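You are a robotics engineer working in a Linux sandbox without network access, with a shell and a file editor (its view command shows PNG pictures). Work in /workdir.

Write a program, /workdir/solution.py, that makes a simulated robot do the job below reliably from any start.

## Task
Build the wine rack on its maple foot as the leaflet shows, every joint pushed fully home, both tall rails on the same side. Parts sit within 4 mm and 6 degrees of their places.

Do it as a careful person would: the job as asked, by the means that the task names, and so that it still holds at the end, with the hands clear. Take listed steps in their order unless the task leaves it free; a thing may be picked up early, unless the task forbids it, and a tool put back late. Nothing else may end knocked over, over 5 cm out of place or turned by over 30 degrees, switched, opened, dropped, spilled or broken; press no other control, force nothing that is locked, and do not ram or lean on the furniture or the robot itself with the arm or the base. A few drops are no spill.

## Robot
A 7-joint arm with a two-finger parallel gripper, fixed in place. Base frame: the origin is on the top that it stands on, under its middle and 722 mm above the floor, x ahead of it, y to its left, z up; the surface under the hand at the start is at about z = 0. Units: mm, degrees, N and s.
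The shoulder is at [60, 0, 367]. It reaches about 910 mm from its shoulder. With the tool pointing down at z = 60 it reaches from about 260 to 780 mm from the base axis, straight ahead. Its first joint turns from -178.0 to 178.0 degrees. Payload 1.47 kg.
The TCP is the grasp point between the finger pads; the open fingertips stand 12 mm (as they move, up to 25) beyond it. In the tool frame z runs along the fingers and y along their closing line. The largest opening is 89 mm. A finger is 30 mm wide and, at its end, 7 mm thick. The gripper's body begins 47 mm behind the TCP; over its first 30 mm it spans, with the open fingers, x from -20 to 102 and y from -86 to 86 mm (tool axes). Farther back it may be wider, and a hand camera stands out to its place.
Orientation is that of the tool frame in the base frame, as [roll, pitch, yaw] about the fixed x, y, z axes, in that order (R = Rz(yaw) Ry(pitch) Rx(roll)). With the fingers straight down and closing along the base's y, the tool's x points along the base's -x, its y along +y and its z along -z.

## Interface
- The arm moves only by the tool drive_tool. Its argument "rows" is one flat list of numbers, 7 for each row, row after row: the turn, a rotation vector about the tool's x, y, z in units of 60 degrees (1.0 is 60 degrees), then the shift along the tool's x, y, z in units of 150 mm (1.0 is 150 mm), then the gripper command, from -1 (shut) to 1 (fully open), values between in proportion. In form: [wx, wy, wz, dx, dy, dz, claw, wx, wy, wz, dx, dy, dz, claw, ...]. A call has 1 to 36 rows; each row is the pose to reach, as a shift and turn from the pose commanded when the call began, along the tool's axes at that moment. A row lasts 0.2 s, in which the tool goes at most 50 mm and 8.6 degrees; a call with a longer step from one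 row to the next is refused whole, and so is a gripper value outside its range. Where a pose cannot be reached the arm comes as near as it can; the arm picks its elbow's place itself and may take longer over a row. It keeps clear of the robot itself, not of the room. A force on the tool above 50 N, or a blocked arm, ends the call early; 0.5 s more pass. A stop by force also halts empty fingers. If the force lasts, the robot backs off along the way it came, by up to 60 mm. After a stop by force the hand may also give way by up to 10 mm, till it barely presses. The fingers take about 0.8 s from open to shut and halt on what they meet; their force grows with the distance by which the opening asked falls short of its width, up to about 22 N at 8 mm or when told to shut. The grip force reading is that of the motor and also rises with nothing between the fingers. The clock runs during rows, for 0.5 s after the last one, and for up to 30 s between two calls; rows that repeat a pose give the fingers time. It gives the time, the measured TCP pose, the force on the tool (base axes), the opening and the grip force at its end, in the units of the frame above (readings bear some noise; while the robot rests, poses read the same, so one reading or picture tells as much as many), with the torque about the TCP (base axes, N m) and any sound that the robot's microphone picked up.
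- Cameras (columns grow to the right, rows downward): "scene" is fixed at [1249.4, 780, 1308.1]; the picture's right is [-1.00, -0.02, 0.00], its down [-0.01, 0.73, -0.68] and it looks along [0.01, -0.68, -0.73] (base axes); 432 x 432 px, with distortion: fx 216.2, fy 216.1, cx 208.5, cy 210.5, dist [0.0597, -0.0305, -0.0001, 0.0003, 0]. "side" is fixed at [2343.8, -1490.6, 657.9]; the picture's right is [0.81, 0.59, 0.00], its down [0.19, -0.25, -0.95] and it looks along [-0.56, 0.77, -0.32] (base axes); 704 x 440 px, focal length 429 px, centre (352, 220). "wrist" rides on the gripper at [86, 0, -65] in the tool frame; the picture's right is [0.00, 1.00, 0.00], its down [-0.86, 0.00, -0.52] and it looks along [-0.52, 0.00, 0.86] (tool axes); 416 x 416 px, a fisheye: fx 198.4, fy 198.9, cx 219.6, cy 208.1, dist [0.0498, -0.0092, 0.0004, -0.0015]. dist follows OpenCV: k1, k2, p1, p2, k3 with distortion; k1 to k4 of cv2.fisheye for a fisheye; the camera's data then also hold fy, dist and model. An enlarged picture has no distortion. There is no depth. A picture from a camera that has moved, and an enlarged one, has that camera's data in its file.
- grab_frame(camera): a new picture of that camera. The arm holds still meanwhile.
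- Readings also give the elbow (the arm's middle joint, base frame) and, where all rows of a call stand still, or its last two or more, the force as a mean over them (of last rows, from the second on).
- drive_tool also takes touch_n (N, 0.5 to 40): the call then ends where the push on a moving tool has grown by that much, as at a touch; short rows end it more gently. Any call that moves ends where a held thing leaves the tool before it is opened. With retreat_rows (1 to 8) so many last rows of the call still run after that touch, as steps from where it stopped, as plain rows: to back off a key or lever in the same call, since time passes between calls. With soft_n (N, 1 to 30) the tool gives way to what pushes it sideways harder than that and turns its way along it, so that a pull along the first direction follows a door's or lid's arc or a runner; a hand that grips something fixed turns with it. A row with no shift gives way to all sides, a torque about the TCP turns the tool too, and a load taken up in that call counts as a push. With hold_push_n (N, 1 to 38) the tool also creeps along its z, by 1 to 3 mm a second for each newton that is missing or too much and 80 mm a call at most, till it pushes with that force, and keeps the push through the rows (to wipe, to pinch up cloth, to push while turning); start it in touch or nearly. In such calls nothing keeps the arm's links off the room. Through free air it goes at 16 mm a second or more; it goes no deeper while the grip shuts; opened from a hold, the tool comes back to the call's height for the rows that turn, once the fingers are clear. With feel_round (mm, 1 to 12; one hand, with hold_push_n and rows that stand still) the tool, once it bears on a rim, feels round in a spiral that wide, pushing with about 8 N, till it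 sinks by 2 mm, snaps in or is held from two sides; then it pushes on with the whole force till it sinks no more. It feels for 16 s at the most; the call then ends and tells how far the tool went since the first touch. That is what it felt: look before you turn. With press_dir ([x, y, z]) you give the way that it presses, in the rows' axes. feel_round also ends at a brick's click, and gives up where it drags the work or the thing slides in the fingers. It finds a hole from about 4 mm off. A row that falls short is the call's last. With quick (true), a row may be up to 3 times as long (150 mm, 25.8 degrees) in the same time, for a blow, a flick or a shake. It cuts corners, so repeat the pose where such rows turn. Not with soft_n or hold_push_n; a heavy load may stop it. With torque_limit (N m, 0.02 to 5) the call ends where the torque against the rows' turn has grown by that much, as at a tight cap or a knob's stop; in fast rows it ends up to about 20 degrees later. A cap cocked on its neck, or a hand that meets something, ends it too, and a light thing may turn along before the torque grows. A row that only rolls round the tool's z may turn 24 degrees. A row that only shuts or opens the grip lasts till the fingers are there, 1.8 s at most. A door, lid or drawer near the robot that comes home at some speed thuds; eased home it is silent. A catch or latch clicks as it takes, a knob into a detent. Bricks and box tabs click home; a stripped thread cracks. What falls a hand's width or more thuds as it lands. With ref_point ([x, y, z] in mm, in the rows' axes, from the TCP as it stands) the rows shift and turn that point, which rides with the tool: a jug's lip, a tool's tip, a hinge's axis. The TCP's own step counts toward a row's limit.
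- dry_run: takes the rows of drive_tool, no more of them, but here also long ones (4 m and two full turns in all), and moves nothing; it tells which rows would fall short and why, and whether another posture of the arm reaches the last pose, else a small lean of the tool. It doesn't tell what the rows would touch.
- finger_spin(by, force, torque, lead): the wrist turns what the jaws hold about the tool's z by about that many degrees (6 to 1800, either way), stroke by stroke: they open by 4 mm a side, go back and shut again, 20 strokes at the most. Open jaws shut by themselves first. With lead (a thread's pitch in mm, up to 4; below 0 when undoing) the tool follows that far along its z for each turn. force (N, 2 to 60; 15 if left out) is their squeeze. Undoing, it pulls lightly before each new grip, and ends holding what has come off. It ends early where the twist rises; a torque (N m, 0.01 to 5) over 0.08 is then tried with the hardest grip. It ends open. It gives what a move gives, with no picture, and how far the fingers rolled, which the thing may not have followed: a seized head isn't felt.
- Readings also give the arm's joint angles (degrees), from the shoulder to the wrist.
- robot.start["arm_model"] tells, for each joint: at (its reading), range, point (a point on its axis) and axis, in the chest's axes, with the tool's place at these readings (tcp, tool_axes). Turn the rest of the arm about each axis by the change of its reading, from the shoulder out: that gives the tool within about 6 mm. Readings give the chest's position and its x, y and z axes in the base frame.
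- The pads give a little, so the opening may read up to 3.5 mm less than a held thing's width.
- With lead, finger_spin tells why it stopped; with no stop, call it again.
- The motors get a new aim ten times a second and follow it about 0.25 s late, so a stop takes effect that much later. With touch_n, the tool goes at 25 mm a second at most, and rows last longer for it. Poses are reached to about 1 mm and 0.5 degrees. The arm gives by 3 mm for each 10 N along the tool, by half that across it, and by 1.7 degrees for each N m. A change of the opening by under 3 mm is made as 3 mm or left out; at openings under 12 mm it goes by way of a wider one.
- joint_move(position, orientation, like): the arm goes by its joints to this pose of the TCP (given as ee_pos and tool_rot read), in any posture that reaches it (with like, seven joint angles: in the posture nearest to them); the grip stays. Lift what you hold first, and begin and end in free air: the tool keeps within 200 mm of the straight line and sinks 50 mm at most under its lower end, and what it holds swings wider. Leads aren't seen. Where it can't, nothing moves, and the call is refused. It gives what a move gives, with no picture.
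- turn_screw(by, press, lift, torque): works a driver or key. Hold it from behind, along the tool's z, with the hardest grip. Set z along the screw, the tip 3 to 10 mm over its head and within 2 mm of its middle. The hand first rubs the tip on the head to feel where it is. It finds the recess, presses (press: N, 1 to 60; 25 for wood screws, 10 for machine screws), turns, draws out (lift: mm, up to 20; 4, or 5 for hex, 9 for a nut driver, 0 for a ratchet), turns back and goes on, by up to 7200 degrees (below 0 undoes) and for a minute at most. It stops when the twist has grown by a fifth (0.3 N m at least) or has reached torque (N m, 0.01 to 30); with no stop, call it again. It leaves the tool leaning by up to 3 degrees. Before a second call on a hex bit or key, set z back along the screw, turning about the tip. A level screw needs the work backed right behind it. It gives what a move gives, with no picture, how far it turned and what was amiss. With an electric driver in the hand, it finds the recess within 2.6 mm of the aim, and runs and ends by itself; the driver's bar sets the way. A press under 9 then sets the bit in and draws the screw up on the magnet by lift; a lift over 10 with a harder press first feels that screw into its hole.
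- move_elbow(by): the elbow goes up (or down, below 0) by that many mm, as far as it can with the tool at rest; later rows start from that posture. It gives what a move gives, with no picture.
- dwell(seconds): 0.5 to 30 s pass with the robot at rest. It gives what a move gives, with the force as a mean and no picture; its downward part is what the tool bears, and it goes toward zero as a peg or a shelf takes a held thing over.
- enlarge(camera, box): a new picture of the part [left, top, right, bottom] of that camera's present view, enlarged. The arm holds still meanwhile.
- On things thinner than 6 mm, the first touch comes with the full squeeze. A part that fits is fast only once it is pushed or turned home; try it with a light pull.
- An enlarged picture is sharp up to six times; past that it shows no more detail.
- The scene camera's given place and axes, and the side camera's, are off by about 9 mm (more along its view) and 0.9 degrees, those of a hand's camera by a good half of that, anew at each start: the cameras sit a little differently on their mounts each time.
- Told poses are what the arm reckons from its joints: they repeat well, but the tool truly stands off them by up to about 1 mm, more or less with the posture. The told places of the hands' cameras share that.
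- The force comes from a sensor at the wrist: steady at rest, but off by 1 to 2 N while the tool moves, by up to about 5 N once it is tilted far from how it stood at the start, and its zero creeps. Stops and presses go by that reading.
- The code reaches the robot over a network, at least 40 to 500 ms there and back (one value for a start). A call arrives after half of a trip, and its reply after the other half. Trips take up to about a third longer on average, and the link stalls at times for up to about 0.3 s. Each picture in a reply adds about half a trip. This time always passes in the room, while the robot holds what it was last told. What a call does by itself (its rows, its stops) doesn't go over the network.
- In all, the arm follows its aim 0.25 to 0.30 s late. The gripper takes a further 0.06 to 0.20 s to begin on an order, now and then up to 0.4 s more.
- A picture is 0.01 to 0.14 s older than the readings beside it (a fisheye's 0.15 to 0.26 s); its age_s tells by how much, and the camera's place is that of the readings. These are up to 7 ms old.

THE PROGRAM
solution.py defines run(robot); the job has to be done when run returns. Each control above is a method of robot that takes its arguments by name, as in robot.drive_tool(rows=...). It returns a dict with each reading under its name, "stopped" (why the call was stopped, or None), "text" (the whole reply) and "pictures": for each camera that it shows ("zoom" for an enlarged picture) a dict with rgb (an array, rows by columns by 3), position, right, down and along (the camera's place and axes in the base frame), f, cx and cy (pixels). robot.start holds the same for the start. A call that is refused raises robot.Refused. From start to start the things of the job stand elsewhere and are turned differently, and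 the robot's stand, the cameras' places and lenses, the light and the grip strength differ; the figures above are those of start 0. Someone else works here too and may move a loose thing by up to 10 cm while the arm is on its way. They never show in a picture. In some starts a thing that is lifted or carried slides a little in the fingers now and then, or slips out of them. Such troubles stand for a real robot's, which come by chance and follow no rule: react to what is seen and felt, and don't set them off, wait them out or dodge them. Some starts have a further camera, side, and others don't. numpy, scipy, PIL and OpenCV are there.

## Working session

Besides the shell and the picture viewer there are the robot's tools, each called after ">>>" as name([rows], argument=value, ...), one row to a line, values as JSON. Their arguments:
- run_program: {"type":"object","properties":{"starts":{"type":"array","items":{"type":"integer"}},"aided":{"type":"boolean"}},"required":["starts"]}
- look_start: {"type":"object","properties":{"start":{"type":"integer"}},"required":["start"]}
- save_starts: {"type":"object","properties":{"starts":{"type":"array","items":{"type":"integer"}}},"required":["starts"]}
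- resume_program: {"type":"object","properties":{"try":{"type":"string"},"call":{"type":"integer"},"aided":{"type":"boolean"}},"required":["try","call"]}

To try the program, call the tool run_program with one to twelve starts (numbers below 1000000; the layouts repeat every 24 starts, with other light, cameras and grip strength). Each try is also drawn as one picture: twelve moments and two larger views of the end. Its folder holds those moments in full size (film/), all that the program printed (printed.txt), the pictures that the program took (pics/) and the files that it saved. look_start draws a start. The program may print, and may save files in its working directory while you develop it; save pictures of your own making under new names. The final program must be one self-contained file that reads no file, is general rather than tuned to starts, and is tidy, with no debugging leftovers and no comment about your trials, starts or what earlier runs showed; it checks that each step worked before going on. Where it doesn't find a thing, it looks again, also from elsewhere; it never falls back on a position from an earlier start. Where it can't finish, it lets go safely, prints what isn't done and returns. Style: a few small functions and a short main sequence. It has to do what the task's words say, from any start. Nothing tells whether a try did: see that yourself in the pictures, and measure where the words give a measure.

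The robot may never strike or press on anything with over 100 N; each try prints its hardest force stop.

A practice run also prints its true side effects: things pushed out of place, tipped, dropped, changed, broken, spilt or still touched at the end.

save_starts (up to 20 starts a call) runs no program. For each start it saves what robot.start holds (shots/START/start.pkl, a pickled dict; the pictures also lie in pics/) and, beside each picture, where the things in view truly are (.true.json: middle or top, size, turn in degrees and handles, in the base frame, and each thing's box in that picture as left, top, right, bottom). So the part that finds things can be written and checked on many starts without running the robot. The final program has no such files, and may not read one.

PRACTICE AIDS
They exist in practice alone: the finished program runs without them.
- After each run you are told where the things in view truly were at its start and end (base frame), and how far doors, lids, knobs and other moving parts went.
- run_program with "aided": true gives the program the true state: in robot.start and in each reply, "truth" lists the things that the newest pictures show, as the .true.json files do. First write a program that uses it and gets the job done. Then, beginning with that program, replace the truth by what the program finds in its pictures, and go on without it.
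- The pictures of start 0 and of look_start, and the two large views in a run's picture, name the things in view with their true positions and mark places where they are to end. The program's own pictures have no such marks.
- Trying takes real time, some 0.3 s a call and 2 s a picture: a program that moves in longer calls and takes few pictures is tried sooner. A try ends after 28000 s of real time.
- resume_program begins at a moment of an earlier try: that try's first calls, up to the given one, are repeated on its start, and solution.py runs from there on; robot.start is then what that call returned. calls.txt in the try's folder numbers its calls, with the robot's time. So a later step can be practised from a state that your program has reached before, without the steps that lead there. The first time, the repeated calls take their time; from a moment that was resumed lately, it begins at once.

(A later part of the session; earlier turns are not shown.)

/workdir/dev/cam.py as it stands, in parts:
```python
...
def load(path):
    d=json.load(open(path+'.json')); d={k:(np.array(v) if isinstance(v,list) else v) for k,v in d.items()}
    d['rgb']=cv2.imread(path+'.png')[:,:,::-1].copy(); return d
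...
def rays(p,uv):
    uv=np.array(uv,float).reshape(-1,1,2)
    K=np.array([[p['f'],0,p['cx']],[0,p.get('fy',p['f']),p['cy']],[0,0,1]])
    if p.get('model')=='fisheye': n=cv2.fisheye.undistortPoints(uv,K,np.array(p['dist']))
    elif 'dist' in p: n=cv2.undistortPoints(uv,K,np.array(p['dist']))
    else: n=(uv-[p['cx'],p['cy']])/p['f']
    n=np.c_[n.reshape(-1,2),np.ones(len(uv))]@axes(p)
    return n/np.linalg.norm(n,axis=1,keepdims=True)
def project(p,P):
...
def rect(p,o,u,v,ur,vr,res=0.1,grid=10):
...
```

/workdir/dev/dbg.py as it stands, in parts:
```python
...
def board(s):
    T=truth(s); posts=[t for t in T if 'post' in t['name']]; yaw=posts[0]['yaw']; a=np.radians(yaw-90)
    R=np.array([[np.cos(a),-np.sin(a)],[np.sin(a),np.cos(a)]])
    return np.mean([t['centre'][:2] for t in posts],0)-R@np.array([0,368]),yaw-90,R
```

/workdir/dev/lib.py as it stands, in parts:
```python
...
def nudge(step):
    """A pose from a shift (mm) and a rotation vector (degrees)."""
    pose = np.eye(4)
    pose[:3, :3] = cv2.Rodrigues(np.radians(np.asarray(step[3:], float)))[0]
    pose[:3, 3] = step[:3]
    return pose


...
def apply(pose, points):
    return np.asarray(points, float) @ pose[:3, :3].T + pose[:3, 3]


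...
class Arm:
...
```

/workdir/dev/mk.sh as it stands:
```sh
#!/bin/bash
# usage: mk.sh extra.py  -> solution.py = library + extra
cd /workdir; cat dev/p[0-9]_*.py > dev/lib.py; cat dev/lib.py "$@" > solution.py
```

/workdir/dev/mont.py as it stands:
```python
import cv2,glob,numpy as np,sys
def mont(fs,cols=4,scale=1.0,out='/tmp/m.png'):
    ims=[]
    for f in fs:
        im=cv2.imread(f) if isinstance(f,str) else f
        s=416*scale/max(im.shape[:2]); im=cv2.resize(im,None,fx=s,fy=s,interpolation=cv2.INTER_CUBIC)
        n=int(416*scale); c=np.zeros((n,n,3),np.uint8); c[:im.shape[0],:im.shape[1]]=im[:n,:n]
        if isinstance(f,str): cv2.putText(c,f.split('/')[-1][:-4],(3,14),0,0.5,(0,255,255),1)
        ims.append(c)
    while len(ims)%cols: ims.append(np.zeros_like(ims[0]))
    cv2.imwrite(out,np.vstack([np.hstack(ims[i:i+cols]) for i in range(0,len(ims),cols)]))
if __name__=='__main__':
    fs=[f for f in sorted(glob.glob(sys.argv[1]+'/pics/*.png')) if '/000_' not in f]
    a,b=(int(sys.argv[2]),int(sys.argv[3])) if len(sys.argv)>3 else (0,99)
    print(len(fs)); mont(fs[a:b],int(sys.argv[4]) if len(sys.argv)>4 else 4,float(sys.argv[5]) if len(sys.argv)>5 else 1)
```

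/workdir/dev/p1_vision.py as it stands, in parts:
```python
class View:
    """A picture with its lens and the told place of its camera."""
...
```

View /workdir/runs/015_start2/film.png

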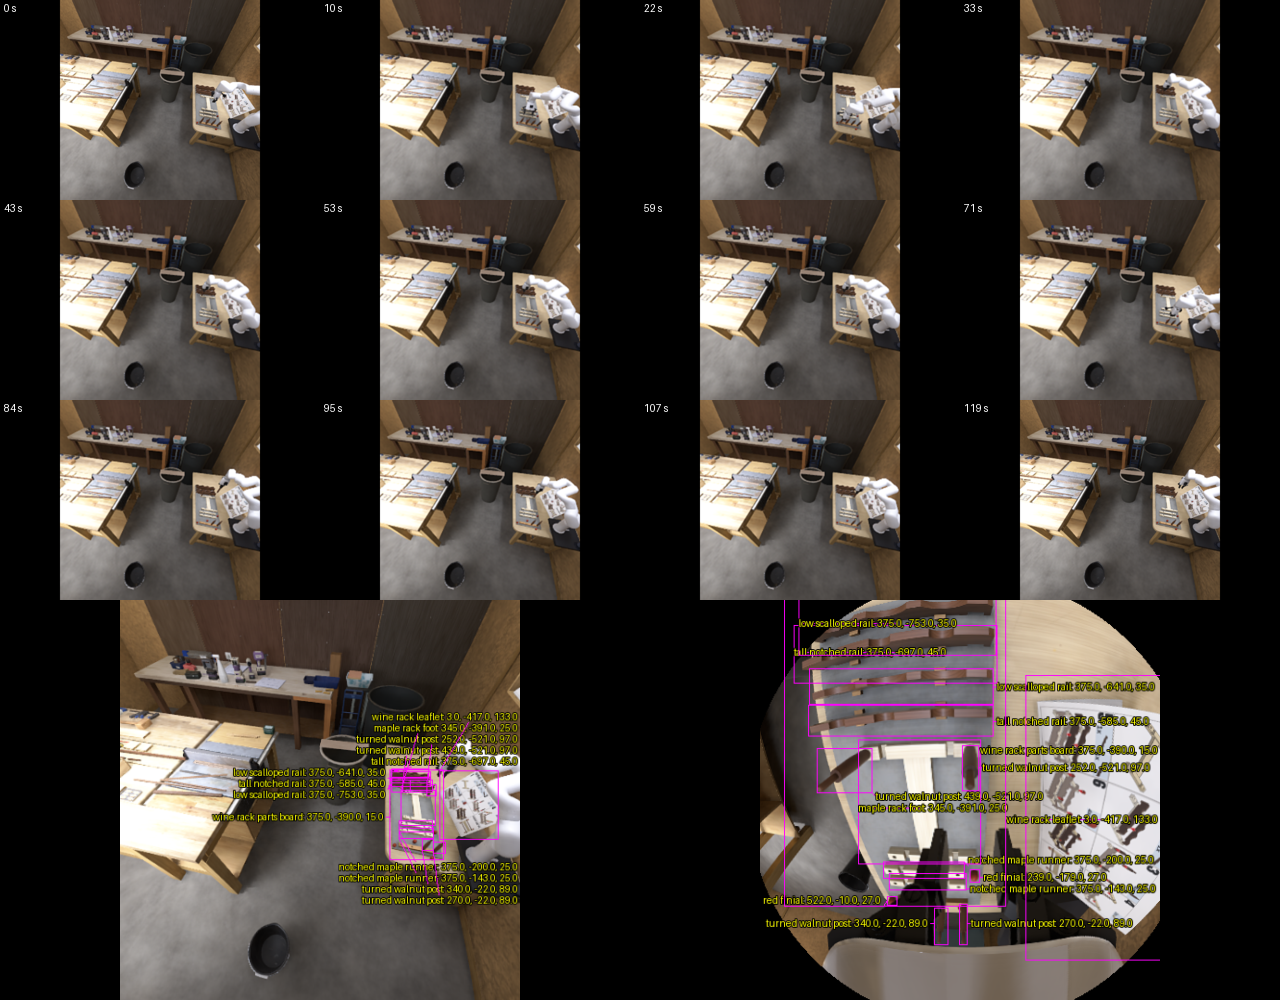

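```bash
cd /workdir; head -4 runs/014_start1/printed.txt | cut -c1-260; head -3 runs/014_start0/printed.txt | cut -c1-200; cat > dev/e4.py <<'EOF'


def run(robot):
    robot.enlarge(camera='side',box=[380,60,580,260])
    robot.enlarge(camera='scene',box=[300,130,432,262])
    robot.enlarge(camera='scene',box=[320,200,432,312])
EOF
dev/mk.sh dev/e4.py; python3 - <<'EOF'
import sys; sys.path.insert(0,'/workdir/dev')
from cam import *
import glob
for s in range(24):
    f=f'/workdir/shots/{s}/pics/000_side'
    if glob.glob(f+'.json'): print(s,np.round(project(load(f),[[0,0,0],[0,0,800]])).tolist(),load(f)['position'],end=' | ')
EOF
```

```text
arc        [522.2, 91.9, 310.5] [-179.9, 0.3, -162.4] F [0.6, 0.0, 0.0] w 88.8 [-90.9, -51.5, 80.3, 114.6, 51.3, 81.7, 136.3] [115.0, 223.0, 556.1] | None | 
canon      [478.7, 104.1, 457.6] [-165.9, 0.9, -72.7] F [3.4, 3.1, 0.2] w 88.8 [-40.2, -29.3, 41.1, 119.0, 25.3, 71.5, 66.5] [-0.8, 97.2, 642.0] | the arm was blocked (forearm on something outside); the commanded pose is now the measured one | time: 5.6
over       [490.9, -19.2, 379.1] [-168.8, -9.6, -45.0] F [1.1, -0.4, 0.3] w 88.8 [-53.5, -28.1, 43.0, 131.4, 27.4, 57.9, 20.1] [27.0, 105.1, 644.1] | the arm was blocked; the commanded pose is now the measured one | time: 8.6
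cand [515. -30.  12.] 45.00000000000001 0.6436163783073425 [514.3  -30.95   8.52] 44.292491547608236 0.997979797979798
arc        [70.8, -433.8, 336.4] [179.8, -0.7, 179.7] F [0.1, 0.0, 0.1] w 88.8 [-151.1, -13.9, 58.7, 122.6, 12.3, 65.4, 81.9] [120.1, -18.1, 658.0] | stopped in row 4: the arm was blocked (forearm on 
canon      [492.7, 86.7, 319.7] [179.9, -0.1, 10.1] F [0.0, -0.1, 0.0] w 88.8 [12.5, -4.9, -1.1, 123.7, -0.2, 61.1, 1.4] [87.2, 4.8, 663.0] | None | 
over       [479.6, -77.0, 301.9] [-177.1, -13.1, -10.2] F [0.0, -0.2, 0.1] w 88.8 [-42.7, -17.3, 30.1, 140.5, 17.9, 42.8, -14.9] [46.2, 48.9, 660.0] | the arm was blocked; the commanded pose is now th
0 [[189.0, 189.0], [172.0, 51.0]] [ 2343.8 -1490.6   657.9] | 1 [[117.0, 226.0], [89.0, 23.0]] [2222.1 -976.   768. ] | 2 [[201.0, 193.0], [190.0, 49.0]] [ 2929.4 -1890.9   899. ] | 3 [[179.0, 187.0], [162.0, 39.0]] [3009.6  396.   829.3] | 4 [[657.0, 177.0], [694.0, -31.0]] [2387.5  699.7  469.3] | 5 [[158.0, 214.0], [127.0, 32.0]] [2132.  -485.5  728.1] | 6 [[111.0, 217.0], [71.0, 6.0]] [ 2076.  -1001.2   914.5] | 7 [[178.0, 176.0], [158.0, 26.0]] [2973.4  387.8  924.1] | 8 [[184.0, 194.0], [169.0, 48.0]] [ 2509.1 -1796.5   758.4] | 9 [[181.0, 165.0], [158.0, 14.0]] [ 2426.3 -1746.6  1002.1] | 10 [[144.0, 194.0], [107.0, 7.0]] [ 1295.8 -1887.    828.9] | 11 [[689.0, 279.0], [734.0, -2.0]] [ 364.4 1957.3  660. ] | 12 [[127.0, 201.0], [93.0, 22.0]] [ 1470.1 -2127.3   984.7] | 13 [[177.0, 172.0], [148.0, -4.0]] [ 1692.9 -1809.1   816.4] | 14 [[170.0, 209.0], [156.0, 60.0]] [ 2194.9 -2044.1   676.8] | 15 [[134.0, 209.0], [89.0, 38.0]] [2107.1 -569.3  845. ] | 16 [[582.0, 127.0], [620.0, -71.0]] [2466.6  578.5  568.2] | 17 [[157.0, 208.0], [133.0, 32.0]] [ 1425.6 -1933.1   662.3] | 18 [[174.0, 193.0], [157.0, 44.0]]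 [ 2288.7 -1938.4   798.4] | 19 [[175.0, 214.0], [160.0, 5.0]] [ 1587.6 -1872.9   532.5] | 20 [[491.0, 136.0], [508.0, -27.0]] [3031.1  879.1 1045.9] | 21 [[187.0, 213.0], [176.0, 79.0]] [ 2284.2 -1586.1   500.9] | 22 [[707.0, 309.0], [780.0, -16.0]] [1274.4 1131.2  763.5] | 23 [[643.0, 142.0], [692.0, -74.0]] [2368.6  736.9  571.6] | 
```

```bash
cd /workdir; cat > dev/e4.py <<'EOF'


def run(robot):
    v=View(robot.start['pictures']['side'])
    for z,half in ((620,45),(150,45)):
        c=np.clip(v.project(np.array([60,0,z])),half,[704-half,440-half])
        robot.enlarge(camera='side',box=[int(x) for x in (*(c-half),*(c+half))])
EOF
dev/mk.sh dev/e4.py
```

```text
(no output)
```

>>> run_program(starts=[19,5])

```text
start 19: the program ran to its end; ended at 0 s after 2 calls; force stops 0; side effects: none; picture: runs/016_start19/film.png
truly, at the start (base frame, mm): tall notched rail middle [375.0, -535.0, 45.0], turned 180.0 degrees; low scalloped rail middle [375.0, -591.0, 35.0], turned 180.0 degrees; notched maple runner middle [375.0, -150.0, 25.0], turned 90.0 degrees; tall notched rail middle [375.0, -647.0, 45.0], turned 180.0 degrees; low scalloped rail middle [375.0, -703.0, 35.0], turned 180.0 degrees; notched maple runner middle [554.0, -146.0, 13.0], turned 178.0 degrees; turned walnut post middle [480.0, 28.0, 89.0], turned 90.0 degrees; red finial middle [510.0, -323.0, 27.0], turned -134.0 degrees; turned walnut post middle [410.0, 28.0, 89.0], turned 90.0 degrees; red finial middle [266.0, -86.0, 27.0], turned 87.0 degrees; turned walnut post middle [340.0, 28.0, 89.0], turned 90.0 degrees; red finial middle [450.0, -64.0, 27.0], turned 40.0 degrees; turned walnut post middle [270.0, 28.0, 89.0], turned 90.0 degrees; red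 finial middle [459.0, -114.0, 27.0], turned 180.0 degrees; wine rack parts board middle [375.0, -340.0, 15.0], turned 90.0 degrees; maple rack foot middle [345.0, -340.0, 25.0], turned 90.0 degrees
truly, at the end (base frame, mm): tall notched rail middle [375.0, -535.0, 45.0], turned 180.0 degrees; low scalloped rail middle [375.0, -591.0, 35.0], turned 180.0 degrees; notched maple runner middle [375.0, -150.0, 25.0], turned 90.0 degrees; tall notched rail middle [375.0, -647.0, 45.0], turned 180.0 degrees; low scalloped rail middle [375.0, -703.0, 35.0], turned 180.0 degrees; notched maple runner middle [554.0, -146.0, 13.0], turned 178.0 degrees; turned walnut post middle [480.0, 28.0, 89.0], turned 90.0 degrees; red finial middle [510.0, -323.0, 27.0], turned -134.0 degrees; turned walnut post middle [410.0, 28.0, 89.0], turned 90.0 degrees; red finial middle [266.0, -86.0, 27.0], turned 87.0 degrees; turned walnut post middle [340.0, 28.0, 89.0], turned 90.0 degrees; red finial middle [450.0, -64.0, 27.0], turned 40.0 degrees; turned walnut post middle [270.0, 28.0, 89.0], turned 90.0 degrees; red finial middle [459.0, -114.0, 27.0], turned 180.0 degrees; wine rack parts board middle [375.0, -340.0, 15.0], turned 90.0 degrees; maple rack foot middle [345.0, -340.0, 25.0], turned 90.0 degrees

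start 5: the program ran to its end; ended at 0 s after 2 calls; force stops 0; side effects: none; picture: runs/016_start5/film.png
truly, at the start (base frame, mm): tall notched rail middle [608.0, -78.0, 45.0], turned -135.0 degrees; low scalloped rail middle [648.0, -117.0, 35.0], turned -135.0 degrees; notched maple runner middle [336.0, 195.0, 25.0], turned 135.0 degrees; tall notched rail middle [687.0, -157.0, 45.0], turned -135.0 degrees; low scalloped rail middle [727.0, -197.0, 35.0], turned -135.0 degrees; notched maple runner middle [296.0, 235.0, 25.0], turned 135.0 degrees; turned walnut post middle [284.0, 395.0, 89.0], turned 135.0 degrees; red finial middle [505.0, 226.0, 27.0], turned 180.0 degrees; turned walnut post middle [235.0, 345.0, 89.0], turned 135.0 degrees; red finial middle [313.0, 430.0, 27.0], turned -68.0 degrees; turned walnut post middle [185.0, 296.0, 89.0], turned 135.0 degrees; red finial middle [457.0, 255.0, 27.0], turned -15.0 degrees; turned walnut post middle [136.0, 246.0, 89.0], turned 135.0 degrees; red finial middle [419.0, 337.0, 27.0], turned 86.0 degrees; wine rack parts board middle [470.0, 60.0, 15.0], turned 135.0 degrees; maple rack foot middle [449.0, 39.0, 25.0], turned 135.0 degrees
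truly, at the end (base frame, mm): tall notched rail middle [608.0, -78.0, 45.0], turned -135.0 degrees; low scalloped rail middle [648.0, -117.0, 35.0], turned -135.0 degrees; notched maple runner middle [336.0, 195.0, 25.0], turned 135.0 degrees; tall notched rail middle [687.0, -157.0, 45.0], turned -135.0 degrees; low scalloped rail middle [727.0, -197.0, 35.0], turned -135.0 degrees; notched maple runner middle [296.0, 235.0, 25.0], turned 135.0 degrees; turned walnut post middle [284.0, 395.0, 89.0], turned 135.0 degrees; red finial middle [505.0, 226.0, 27.0], turned 180.0 degrees; turned walnut post middle [235.0, 345.0, 89.0], turned 135.0 degrees; red finial middle [313.0, 430.0, 27.0], turned -68.0 degrees; turned walnut post middle [185.0, 296.0, 89.0], turned 135.0 degrees; red finial middle [457.0, 255.0, 27.0], turned -15.0 degrees; turned walnut post middle [136.0, 246.0, 89.0], turned 135.0 degrees; red finial middle [419.0, 337.0, 27.0], turned 86.0 degrees; wine rack parts board middle [470.0, 60.0, 15.0], turned 135.0 degrees; maple rack foot middle [449.0, 39.0, 25.0], turned 135.0 degrees
```

```bash
cd /workdir; python3 - <<'EOF'
import sys,glob; sys.path.insert(0,'dev')
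from mont import mont
fs=sorted(glob.glob('runs/016_start*/pics/*zoom.png')); print(fs); mont(fs,2,1.5)
EOF
```

```text
['runs/016_start19/pics/001_zoom.png', 'runs/016_start19/pics/002_zoom.png', 'runs/016_start5/pics/001_zoom.png', 'runs/016_start5/pics/002_zoom.png']
```

View /tmp/m.png

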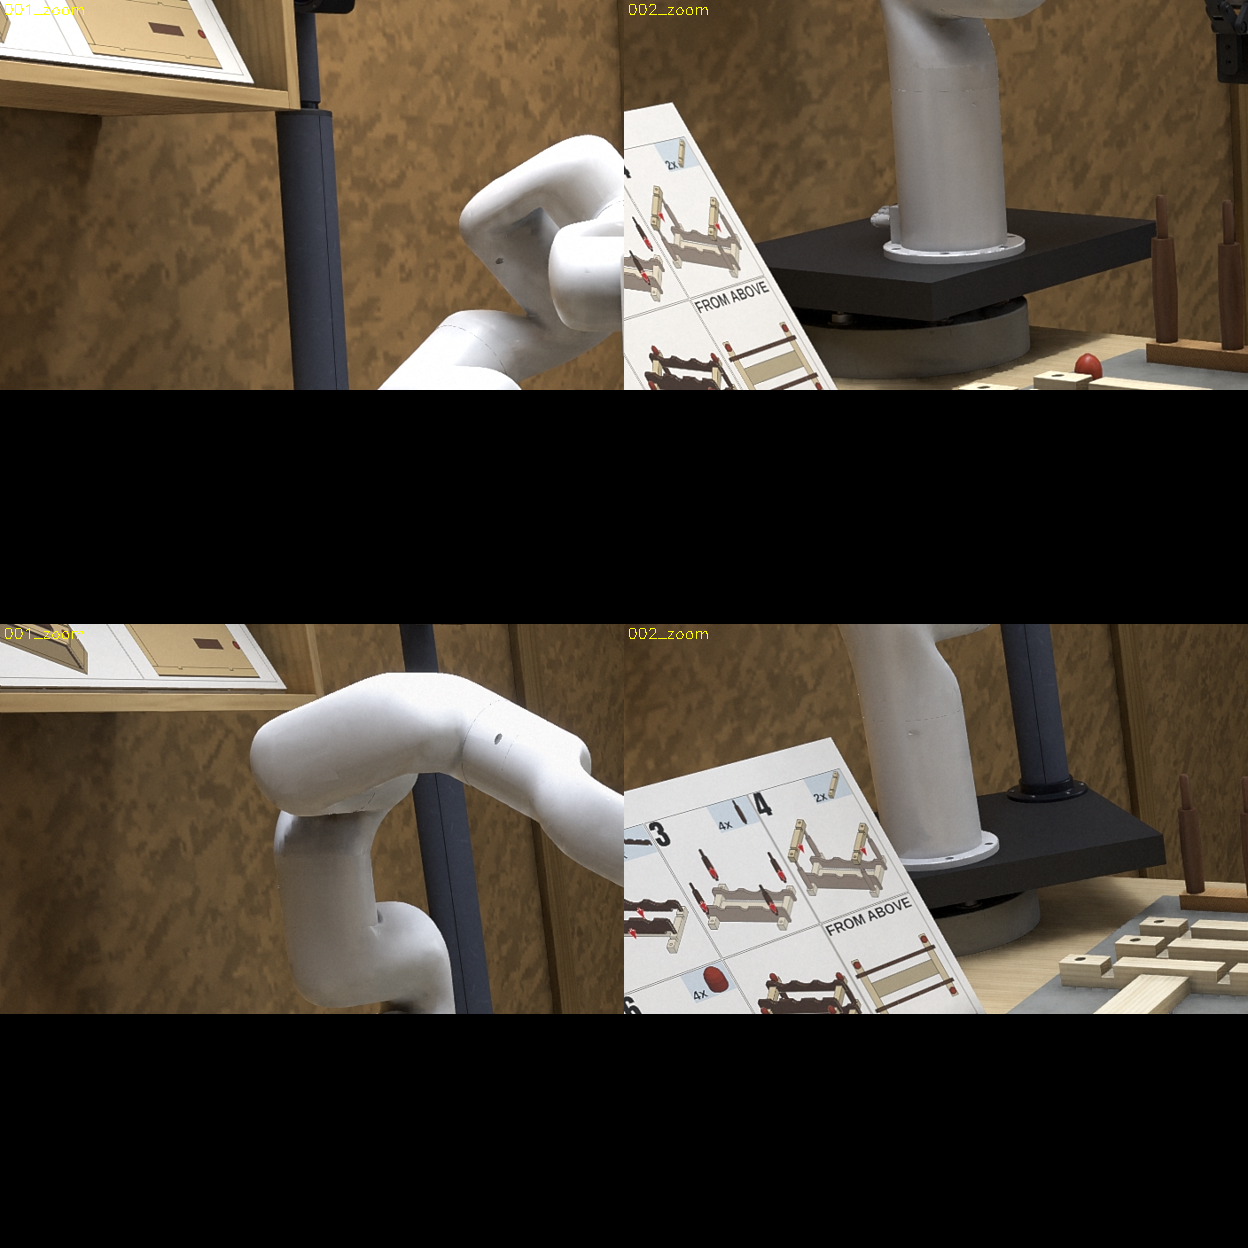

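```bash
cd /workdir; python3 - <<'EOF'
import sys,pickle; sys.path.insert(0,'dev')
from cam import *
np.set_printoptions(precision=0,suppress=True,linewidth=200)
def hit(p,uv,z):
    d=rays(p,uv); return p['position']+d*((z-p['position'][2])/d[:,2:])
k=704/624
for run,ref,pts in (('016_start19',(331,246),[(316,286),(533,220),(133,243),(390,208)]),('016_start5',(311,221),[(423,166),(538,208),(470,165),(298,268)])):
    p=load(f'runs/{run}/pics/002_zoom'); off=project(p,[60,0,103])-np.array(ref)*k
    print(run,off,hit(p,np.array(pts)*k+off,100))
# mast line
p=load('runs/016_start19/pics/001_zoom'); q=load('runs/016_start19/pics/002_zoom'); o=(project(q,[60,0,103])-np.array((331,246))*k)
r=load('runs/016_start5/pics/001_zoom'); s=load('runs/016_start5/pics/002_zoom'); o2=(project(s,[60,0,103])-np.array((311,221))*k)
a=rays(p,np.array([[318,340]])*k+o)[0]; b=rays(r,np.array([[440,200]])*k+o2)[0]
t=np.linalg.solve(np.c_[a[:2],-b[:2]],(r['position']-p['position'])[:2]); print('mast',p['position']+t[0]*a,r['position']+t[1]*b,'width',53*k/p['f']*t[0])
EOF
```

```text
016_start19 [-14.   4.] [[ 159. -144.  100.]
 [ 141.  204.  100.]
 [-130.  -48.  100.]
 [ -32.  206.  100.]]
016_start5 [15. 23.] [[-86. 166. 100.]
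 [154. 210. 100.]
 [-57. 210. 100.]
 [199. -52. 100.]]
mast [-101.  170.  493.] [-101.  170.  583.] width 54.6600994667746
```

```bash
cd /workdir; cat > dev/t7.py <<'EOF'
import sys,pickle,re; sys.path.insert(0,'/workdir/dev')
from lib import *
from dbg import board
np.set_printoptions(precision=0,suppress=True,linewidth=200)
def links(arm,j):
    pose=np.eye(4); out=[]
    for p,a,t in zip(arm.points,arm.axes,j-arm.zero):
        out.append((apply(pose,p),pose[:3,:3]@a)); L=nudge(np.r_[0,0,0,a*t]); L[:3,3]=p-L[:3,:3]@p; pose=pose@L
    return out
def spheres(arm,j):
    L=links(arm,np.array(j,float)); e,ax=L[3]; w,fx=L[4]
    top=w+fx*((e-w)@fx)
    return np.array([e,e-ax*90,top+fx*70-ax*25,top+fx*130])
def gap(s,j):
    arm=Arm(pickle.load(open(f'/workdir/shots/{s}/start.pkl','rb'))); o,yaw,R=board(s)
    P=spheres(arm,j); x=((P[:,:2]-o)@R)[:,0]; y=((P[:,:2]-o)@R)[:,1]
    return np.hypot(np.maximum(x+365,0),np.maximum(700-P[:,2],0)),x,y,P[:,2]
if __name__=='__main__':
    C=[(0,[-151.1,-13.9,58.7,122.6,12,65,80]),(0,[-42.7,-17.3,30.1,140.5,17.9,42.8,-14.9]),(2,[0.6,-16.5,-4.1,148.1,-1.5,48.5,-2.4])]
    for l in open('/workdir/runs/014_start1/printed.txt'):
        if 'blocked' in l: C.append((1,eval(re.findall(r'\[[^\]]*\]',l)[3])))
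    for s,j in C[:12]: print(s,np.array(j[:4]),*gap(s,j))
    print()
    for s in range(24):
        j=pickle.load(open(f'/workdir/shots/{s}/start.pkl','rb'))['joint angles']; print(s,np.array(j),gap(s,j)[0])
EOF
python3 dev/t7.py
```

```text
0 [-151.  -14.   59.  123.] [118.  32.  88. 108.] [-255. -343. -277. -260.] [372. 377. 276. 221.] [658. 676. 702. 672.]
0 [-43. -17.  30. 140.] [ 53.  30. 130. 189.] [-329. -351. -235. -183.] [439. 352. 394. 401.] [660. 674. 686. 648.]
2 [  1. -16.  -4. 148.] [ 41.  41. 122. 178.] [-348. -353. -246. -199.] [386. 296. 355. 378.] [663. 661. 674. 634.]
1 [-40. -29.  41. 119.] [ 82.  29. 109. 165.] [-307. -370. -256. -200.] [459. 402. 400. 370.] [642. 671. 716. 702.]
1 [-54. -28.  43. 131.] [101.  29. 124. 170.] [-282. -355. -241. -197.] [445. 401. 362. 322.] [644. 673. 698. 670.]
1 [-54. -28.  42. 130.] [100.  29. 122. 168.] [-282. -356. -243. -199.] [442. 399. 359. 319.] [645. 673. 701. 675.]
1 [-56. -28.  43. 129.] [102.  29. 123. 168.] [-279. -354. -242. -199.] [440. 399. 358. 316.] [645. 673. 702. 677.]
1 [-56. -28.  42. 128.] [102.  29. 121. 165.] [-279. -355. -244. -201.] [440. 400. 357. 314.] [645. 673. 704. 679.]
1 [-56. -27.  42. 128.] [102.  29. 120. 164.] [-279. -355. -245. -202.] [439. 400. 356. 313.] [645. 673. 705. 681.]
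1 [-57. -27.  41. 127.] [102.  29. 118. 162.] [-279. -356. -247. -204.] [436. 399. 354. 310.] [646. 673. 706. 683.]
1 [-57. -26.  40. 127.] [101.  28. 116. 159.] [-279. -357. -249. -207.] [433. 396. 349. 305.] [647. 673. 707. 684.]
1 [-59. -27.  41. 126.] [105.  29. 119. 160.] [-276. -354. -246. -206.] [435. 400. 352. 307.] [646. 673. 707. 685.]

0 [-141.  -25.   45.  130.   18.   69.   75.] [151.  62. 118. 130.]
1 [-97. -53.  71. 129.  50.  80. 131.] [279. 196. 291. 312.]
2 [-48.  -9.  14. 130.   3.  60. 144.] [ 71.  34. 129. 189.]
3 [  93.  -38.  -66.  127.  -36.   74. -136.] [ 89. 139.  72. 119.]
4 [  84.  -36.  -70.  132.  -37.   67. -145.] [120. 173. 202. 242.]
5 [  30.    2.    7.  112.   -0.   66. -143.] [104.  93. 186. 245.]
6 [  96.  -43.  -57.  140.  -37.   71. -119.] [ 98. 149.  92. 133.]
7 [  71.  -11.  -17.  132.   -4.   58. -124.] [ 49.  63. 137. 187.]
8 [-18.  19. -77. 106.  20.  71.  79.] [147.  58. 119. 136.]
9 [-19.  28. -78. 105.  29.  71.  75.] [190. 100. 165. 179.]
10 [-31.   4.   4. 119.  -0.  57. 153.] [124.  88. 195. 256.]
11 [  29.    2.    7.  112.   -0.   66. -144.] [105.  92. 187. 246.]
12 [-43.  -4.   4. 126.   0.  58. 141.] [ 84.  41. 138. 197.]
13 [ -96.   48.  109.  129.  -46.   76. -144.] [148. 214. 213. 248.]
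14 [-114.   -8.   50.  128.    7.   57.  112.] [ 97.  30. 115. 162.]
15 [  42.   -6.    4.  133.    0.   53. -135.] [ 67.  67. 160. 213.]
16 [-34.  15. -62. 108.  14.  66.  79.] [120.  40.  84. 105.]
17 [-118.  -16.   38.  135.   12.   58.   93.] [106.  27.  95. 129.]
18 [  79.  -29.  -69.  133.  -31.   62. -152.] [100. 142. 186. 231.]
19 [-100.  -54.   70.  129.   51.   81.  128.] [202. 127. 240. 294.]
20 [-99. -11.  47. 126.   9.  62. 124.] [ 99.  33. 136. 188.]
21 [-101.  -33.   47.  137.   25.   69.  111.] [132.  53. 158. 202.]
22 [-54.  14. -35. 106.   9.  63.  88.] [110.  47.  79. 112.]
23 [-97. -53.  69. 128.  49.  82. 131.] [191. 116. 227. 283.]
```

```bash
cd /workdir; cat > dev/t8.py <<'EOF'
import sys; sys.path.insert(0,'/workdir/dev')
from lib import *
from dbg import *
import cam
M=nudge([-1.3,-1.37,-1.15,0.1,0.47,-0.02])
def cal(f):
    p=load(f); v=View(p); v.mount=M; c=v.camera
    p.update(position=c[:3,3],right=c[:3,0],down=c[:3,1],along=c[:3,2],cx=p['cx']-.5,cy=p['cy']-.5); return p
R='/workdir/runs/015_start2/pics/'
a=cam.rect(cal(R+'009_zoom'),[410.6,-21,-2],X,Z,(-20,20),(90,170),0.1,5)
b=cam.rect(cal(R+'010_zoom'),[410.6,-21,-2],X,Z,(-20,20),(20,100),0.1,5)
p=cal(R+'011_zoom'); 
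c=cam.rect(p,[386.6,-70,10],X,Z,(-20,20),(-20,60),0.1,5)
cv2.imwrite('/tmp/m.png',np.hstack([a,b,c])); print(p['position'])
EOF
python3 dev/t8.py
```

```text
[ 411.39854992 -222.74810953  123.34826482]
```

View /tmp/m.png

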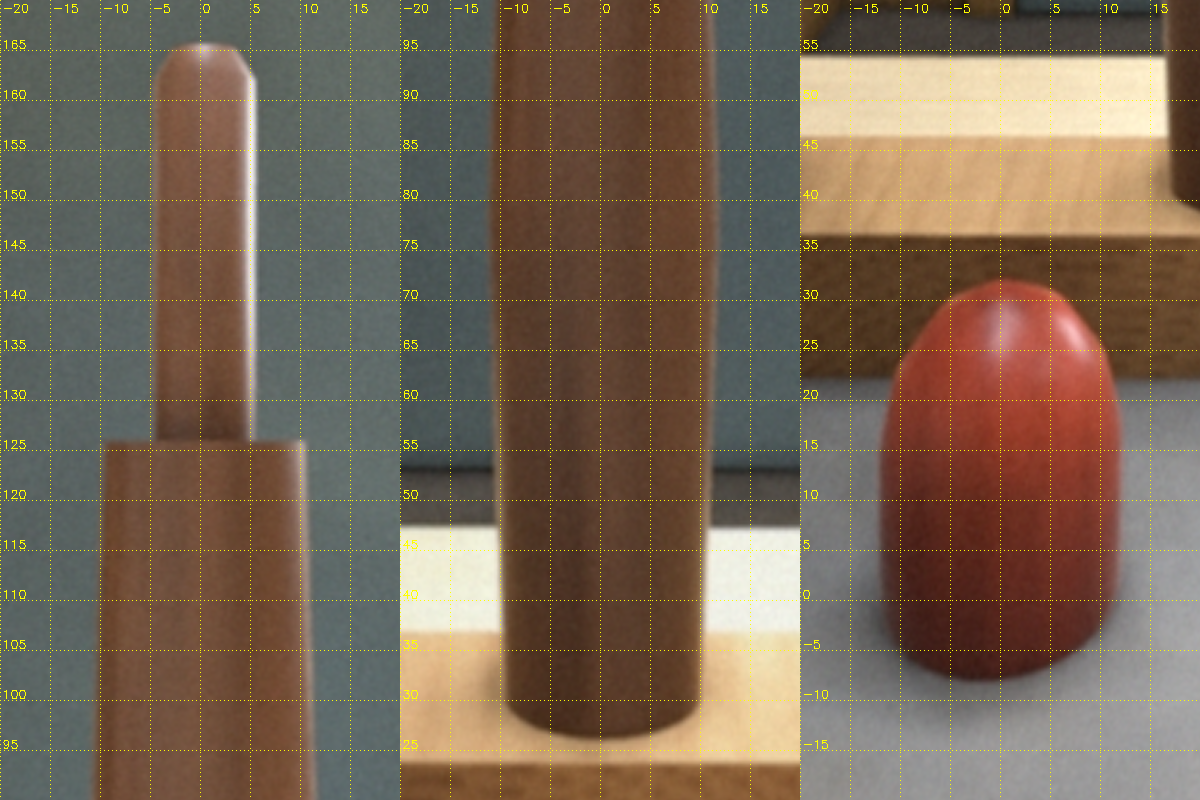

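```bash
cd /workdir; mkdir -p dev/old; mv dev/p0_motion.py dev/p1_vision.py dev/p2_detect.py dev/old/; cat > dev/p0_geometry.py <<'EOF'
"""Builds the wine rack: lower rails, posts, runners, upper rails, finials. Units: mm, degrees, N."""
from functools import lru_cache
from itertools import product

import cv2
import numpy as np
from scipy.spatial.transform import Rotation

X, Y, Z = np.eye(3)
inverse = np.linalg.inv
length = np.linalg.norm


# ---------------------------------------------------------------- geometry

def frame(at=(0, 0, 0), yaw=0.0, pitch=0.0, roll=0.0):
    """A 4 x 4 pose from a place and angles."""
    pose = np.eye(4)
    pose[:3, :3] = Rotation.from_euler("xyz", [roll, pitch, yaw], degrees=True).as_matrix()
    pose[:3, 3] = at
    return pose


def nudge(step):
    """A pose from a shift and a rotation vector."""
    pose = np.eye(4)
    pose[:3, :3] = cv2.Rodrigues(np.radians(np.asarray(step[3:], float)))[0]
    pose[:3, 3] = step[:3]
    return pose


def between(a, b):
    """The shift and rotation vector that lead from pose a to pose b, in a's axes."""
    relative = inverse(a) @ b
    return np.r_[relative[:3, 3], Rotation.from_matrix(relative[:3, :3]).as_rotvec(degrees=True)]


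def apply(pose, points):
    return np.asarray(points, float) @ pose[:3, :3].T + pose[:3, 3]


def shifted(pose, by):
    pose = pose.copy()
    pose[:3, 3] += by
    return pose


def raised(pose, by):
    return shifted(pose, Z * by)


def unit(v):
    return v / np.maximum(length(v, axis=-1, keepdims=True), 1e-9)


def heading(v):
    return np.degrees(np.arctan2(v[1], v[0]))


def wrap(angle):
    return (angle + 180) % 360 - 180


def downward(at, yaw, pitch=0.0, roll=0.0):
    """A tool pose with the camera's side towards yaw; pitch swings the fingers to that side."""
    return frame(at, yaw, roll=180) @ frame(pitch=pitch) @ frame(roll=roll)


def box(x, y, z):
    """A box from its spans, as the pose of its middle and its half sizes."""
    spans = np.array([x, y, z], float)
    return frame(spans.mean(1)), np.ptp(spans, axis=1) / 2


def moved_boxes(pose, boxes):
    return [(pose @ middle, half) for middle, half in boxes]


def skin(boxes, gap):
    """Points spread over the faces of boxes."""
    points = []
    for middle, half in boxes:
        grid = np.stack(np.meshgrid(*[np.linspace(-h, h, int(2 * h / gap) + 2) for h in half]), -1).reshape(-1, 3)
        points.append(apply(middle, grid[np.isclose(np.abs(grid), half).any(1)]))
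    return np.concatenate(points)


def clearance(points, boxes):
    """The least distance from the points to the boxes."""
    gaps = [np.maximum(np.abs((points - middle[:3, 3]) @ middle[:3, :3]) - half, 0) for middle, half in boxes]
    return min((np.sqrt(np.einsum("ij,ij->i", gap, gap).min()) for gap in gaps), default=np.inf)


def hidden(eye, points, boxes):
    """Which of the points have a box between them and the eye."""
    behind = np.zeros(points.shape[:-1], bool)
    for middle, half in boxes:
        origin, rays = (eye - middle[:3, 3]) @ middle[:3, :3], (points - eye) @ middle[:3, :3] + 1e-9
        near, far = (-np.sign(rays) * half - origin) / rays, (np.sign(rays) * half - origin) / rays
        behind |= np.maximum(near.max(-1), 0) < np.minimum(far.min(-1), 0.995)
    return behind


EOF
cat > dev/p1_robot.py <<'EOF'
# ---------------------------------------------------------------- the robot

PAD_REACH, PAD_HALF = 24.5, 15.0
MAST = np.array([-95, 168])
STAND = [box((-140, 152), (-150, 210), (60, 100)), box((-10, 130), (-70, 70), (100, 430))]
PALM = [box((-22, 22), (-52, 52), (-60, -45)), box((-38, 38), (-52, 52), (-150, -60)),
        box((-58, -32), (-22, 22), (-122, -80)), box((-45, 45), (-45, 45), (-290, -150))]
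CAMERA_MOUNT = [box((72, 108), (-15, 15), (-100, -55)), box((38, 90), (-15, 15), (-135, -95))]


@lru_cache(maxsize=None)
def finger_boxes(width):
    tip, boxes = PAD_REACH - 12.5 * (width / 89) ** 2.7, []
    for half, thick, z in ((PAD_HALF, 7, (tip - 10, tip)), (16, 13, (tip - 38, tip - 10)),
                           (14, 28, (tip - 55, tip - 38)), (14, 47, (-90, tip - 55))):
        boxes += [box((-half, half), (side * width / 2, side * (width / 2 + thick)), z) for side in (-1, 1)]
    return boxes


@lru_cache(maxsize=None)
def finger_skin(width):
    return skin(finger_boxes(width), 8)


BODY_SKIN = skin(PALM + CAMERA_MOUNT, 14)


class Arm:
    """Kinematics. Postures keep the elbow off the mast and out from under whatever hangs behind the robot."""

    def __init__(self, start):
        model = start["arm_model"]
        chest, tool = np.eye(4), np.eye(4)
        chest[:3, :3], chest[:3, 3] = np.transpose(start["chest axes"]), start["chest position"]
        tool[:3, :3], tool[:3, 3] = Rotation.from_matrix(np.transpose(model["tool_axes"])).as_matrix(), model["tcp"]
        self.zero, self.tool = np.array(model["at"]), chest @ tool
        self.points, self.axes = apply(chest, model["point"]), unit(np.array(model["axis"]) @ chest[:3, :3].T)
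        self.low, self.high = np.array(model["range"]).T + [[6], [-6]]
        self.low[3], self.low[5] = 34, 15  # short of a stretched elbow and a straight wrist
        self.shoulder, self.front = self.points[1], X

    def chain(self, joints):
        """Each joint's point and axis, and the tool's pose."""
        pose, points, axes = np.eye(4), [], []
        for point, axis, angle in zip(self.points, self.axes, joints - self.zero):
            points.append(apply(pose, point))
            axes.append(pose[:3, :3] @ axis)
            link = nudge([0, 0, 0, *axis * angle])
            link[:3, 3] = point - link[:3, :3] @ point
            pose = pose @ link
        return np.array(points), np.array(axes), pose @ self.tool

    def solve(self, pose, lean):
        """Joint angles for a pose with the elbow leaning so far to the left, or None."""
        reach = apply(pose, [0, 0, -230]) - self.shoulder
        bearing, left = heading(reach), unit(np.cross(Z, reach))
        aside = np.sin(np.radians(lean)) * np.sqrt(max(300 ** 2 - (length(reach) / 2.3) ** 2, 0))
        twist = np.clip(wrap(bearing - heading(pose[:3, 1]) - 90), -150, 150)
        joints = np.array([bearing + 1.5 * lean, 20 + lean / 2, -1.5 * lean, 110, lean, 60, twist])
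        for _ in range(40):
            points, axes, tool = self.chain(joints)
            turn = cv2.Rodrigues(pose[:3, :3] @ tool[:3, :3].T)[0].ravel()
            miss = np.r_[pose[:3, 3] - tool[:3, 3], 200 * turn, 0.1 * (aside - (points[3] - self.shoulder) @ left)]
            if length(miss[:6]) < 0.3 and abs(miss[6]) < 1.5:
                return joints
            sway = np.cross(axes, points[3] - points) @ left * (np.arange(7) < 3)
            slopes = np.radians(np.c_[np.cross(axes, tool[:3, 3] - points), 200 * axes, 0.1 * sway])
            step = np.linalg.solve(slopes @ slopes.T + 0.01 * np.eye(7), slopes @ miss)
            joints = np.clip(joints + step * min(1, 25 / np.abs(step).max()), self.low, self.high)
        return None

    def elbow_clear(self, joints):
        points, axes, _ = self.chain(joints)
        knuckles = np.array([points[3], points[3] - 90 * axes[3]])
        ahead, under = (knuckles - self.shoulder) @ self.front + 32, 700 - knuckles[:, 2]
        return np.hypot(np.maximum(ahead, 0), np.maximum(under, 0)).min() > 52 and length(points[3, :2] - MAST) > 130

    def posture(self, pose):
        for lean in (30, 0):
            joints = self.solve(pose, lean)
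            if joints is not None and self.elbow_clear(joints):
                return joints
        return None


class Hand:
    """The robot's controls in terms of absolute poses; aim is the pose that was commanded last."""

    def __init__(self, robot):
        self.robot, self.state, self.arm = robot, robot.start, Arm(robot.start)
        self.aim, self.claw = self.pose, 1.0

    @property
    def pose(self):
        roll, pitch, yaw = self.state["tool_rot"]
        return frame(self.state["ee_pos"], yaw, pitch, roll)

    @property
    def joints(self):
        return np.array(self.state["joint angles"])

    @property
    def width(self):
        return self.state["grip_width"]

    @property
    def force(self):
        return np.array(self.state["ft_force"])

    def drive(self, poses, **options):
        """One row for each pose. Tells whether the call was stopped."""
        steps = [between(self.aim, pose) for pose in poses]
        rows = [float(v) for step in steps for v in (*step[3:] / 60, *step[:3] / 150, self.claw)]
        self.state = self.robot.drive_tool(rows=rows, **options)
        self.aim = self.pose if self.state["stopped"] else poses[-1]
        return bool(self.state["stopped"])

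    def move(self, *goals, pace=30.0, rest=0, **options):
        """Straight lines through the goals. Tells whether the tool was stopped on the way."""
        poses = [self.aim]
        for goal in goals:
            start, step = poses[-1], between(poses[-1], goal)
            count = int(np.ceil(max(length(step[:3]) / pace, length(step[3:]) / 6, 1)))
            poses += [start @ nudge(step * i / count) for i in range(1, count + 1)]
        poses = poses[1:] + [poses[-1]] * rest
        return any(self.drive(poses[i:i + 36], **options) for i in range(0, len(poses), 36))

    def grip(self, width):
        self.claw = float(np.clip(width / 44.4 - 1, -1, 1))
        self.drive([self.aim] * 5)

    def swing(self, goal, joints):
        """A move by the joints. Tells whether it arrived."""
        angles = Rotation.from_matrix(goal[:3, :3]).as_euler("xyz", degrees=True)
        try:
            self.state = self.robot.joint_move(position=goal[:3, 3].tolist(), orientation=angles.tolist(),
                                               like=joints.tolist())
        except self.robot.Refused:
            return False
        self.aim = self.pose if self.state["stopped"] else goal
        return not self.state["stopped"]

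    def take_posture(self, joints):
        return self.swing(self.arm.chain(joints)[2], joints)


EOF
cat > dev/t9.py <<'EOF'
import sys,pickle,time; sys.path.insert(0,'/workdir/dev')
exec(open('/workdir/dev/p0_geometry.py').read()+open('/workdir/dev/p1_robot.py').read())
from dbg import board
np.set_printoptions(precision=0,suppress=True,linewidth=200)
def gap(arm,s,j):
    o,yaw,R=board(s); p,a,t=arm.chain(j); P=np.array([p[3],p[3]-90*a[3]]); x=((P[:,:2]-o)@R)[:,0]
    g=np.hypot(np.maximum(x+365,0),np.maximum(700-P[:,2],0)); return min(g[0]-11,g[1]),length(p[3,:2]-MAST),t[2,3]
for s in range(24):
    st=pickle.load(open(f'/workdir/shots/{s}/start.pkl','rb')); arm=Arm(st); b=board(s)[1]
    q0=np.array(st['joint angles']); q1=np.array([q0[0],0,b-q0[0],118,0,62,q0[6]])
    G=np.array([gap(arm,s,q0+(q1-q0)*t) for t in np.linspace(0,1,21)])
    print(s,G[0],G.min(0),G[-1],q1[2])
arm=Arm(pickle.load(open(f'/workdir/shots/2/start.pkl','rb')))
t=time.time()
for at,yaw,p,r in (([410,-22,271],0,0,0),([270,-22,154],0,-35,0),([270,-22,280],0,-35,0),([156,-116,25],-40,-45,0),([156,-116,25],-10,-45,0),([333,-697,70],0,35,0),([333,-753,60],0,35,-20),([333,-753,60],0,35,-15),([375,-641,50],0,0,0),([375,-641,50],0,15,0),([345,-390,300],-50,15,0),([450,-150,40],70,60,0)):
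    print(at,yaw,p,r,arm.posture(downward(at,yaw,p,r)))
print(time.time()-t,len(BODY_SKIN),len(finger_skin(30)))
EOF
python3 dev/t9.py
```

```text
0 [ 62. 284. 349.] [ 60. 267. 268.] [ 99. 267. 321.] 140.8
1 [196. 237. 299.] [ 83. 223. 213.] [ 83. 232. 321.] 142.1
2 [ 34. 232. 311.] [ 34. 232. 311.] [ 99. 267. 321.] 47.8
3 [ 78. 391. 332.] [ 40. 233. 321.] [ 83. 233. 321.] -48.0
4 [109. 381. 292.] [ 95. 267. 290.] [ 99. 267. 321.] -84.4
5 [ 93. 245. 342.] [ 83. 233. 321.] [ 83. 233. 321.] 15.0
6 [ 87. 403. 303.] [ 41. 232. 303.] [ 83. 232. 321.] -50.8
7 [ 38. 246. 302.] [ 38. 233. 302.] [ 83. 233. 321.] -26.400000000000006
8 [ 58. 345. 351.] [ 58. 267. 291.] [ 99. 267. 321.] 17.6
9 [100. 383. 329.] [ 93. 267. 260.] [ 99. 267. 321.] 19.0
10 [ 88. 300. 285.] [ 88. 267. 285.] [ 99. 267. 321.] 31.2
11 [ 92. 246. 341.] [ 83. 232. 321.] [ 83. 232. 321.] 16.2
12 [ 41. 260. 301.] [ 41. 260. 301.] [ 99. 267. 321.] 42.9
13 [137. 421. 299.] [ 95. 267. 297.] [ 99. 267. 321.] 95.5
14 [ 30. 264. 291.] [ 30. 264. 288.] [ 99. 267. 321.] 113.8
15 [ 56. 227. 270.] [ 56. 227. 270.] [ 83. 232. 321.] 3.200000000000003
16 [ 40. 336. 326.] [ 40. 267. 295.] [ 99. 267. 321.] 33.8
17 [ 27. 251. 298.] [ 27. 251. 277.] [ 99. 267. 321.] 118.0
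18 [ 89. 351. 283.] [ 86. 267. 283.] [ 99. 267. 321.] -78.6
19 [127. 248. 302.] [ 99. 234. 278.] [ 99. 267. 321.] 100.1
20 [ 33. 249. 319.] [ 33. 249. 305.] [ 99. 267. 321.] 98.8
21 [ 53. 223. 326.] [ 53. 223. 281.] [ 99. 267. 321.] 101.2
22 [ 47. 341. 304.] [ 47. 267. 296.] [ 99. 267. 321.] 53.8
23 [116. 237. 311.] [ 99. 227. 286.] [ 99. 267. 321.] 97.2
[410, -22, 271] 0 0 0 None
[270, -22, 154] 0 -35 0 [ 87.  26. -88. 149.  22.  69. -24.]
[270, -22, 280] 0 -35 0 None
[156, -116, 25] -40 -45 0 [ -1.  38. -34. 149.  29.  50. -27.]
[156, -116, 25] -10 -45 0 [ 16.  38. -35. 153.  18.  42. -31.]
[333, -697, 70] 0 35 0 [-79.  80.   5.  38.  35.  59. -96.]
[333, -753, 60] 0 35 -20 [ -79.   79.   12.   47.   35.   30. -100.]
[333, -753, 60] 0 35 -15 None
[375, -641, 50] 0 0 0 [-63.  77.  -2.  40.   2.  63. -65.]
[375, -641, 50] 0 15 0 [-68.  69.   2.  58.  16.  49. -78.]
[345, -390, 300] -50 15 0 [  45.   23. -104.  130.   36.   45.  -30.]
[450, -150, 40] 70 60 0 [ -18.   53.  -29.  112.   74.   87. -169.]
0.04699420928955078 1018 800
```

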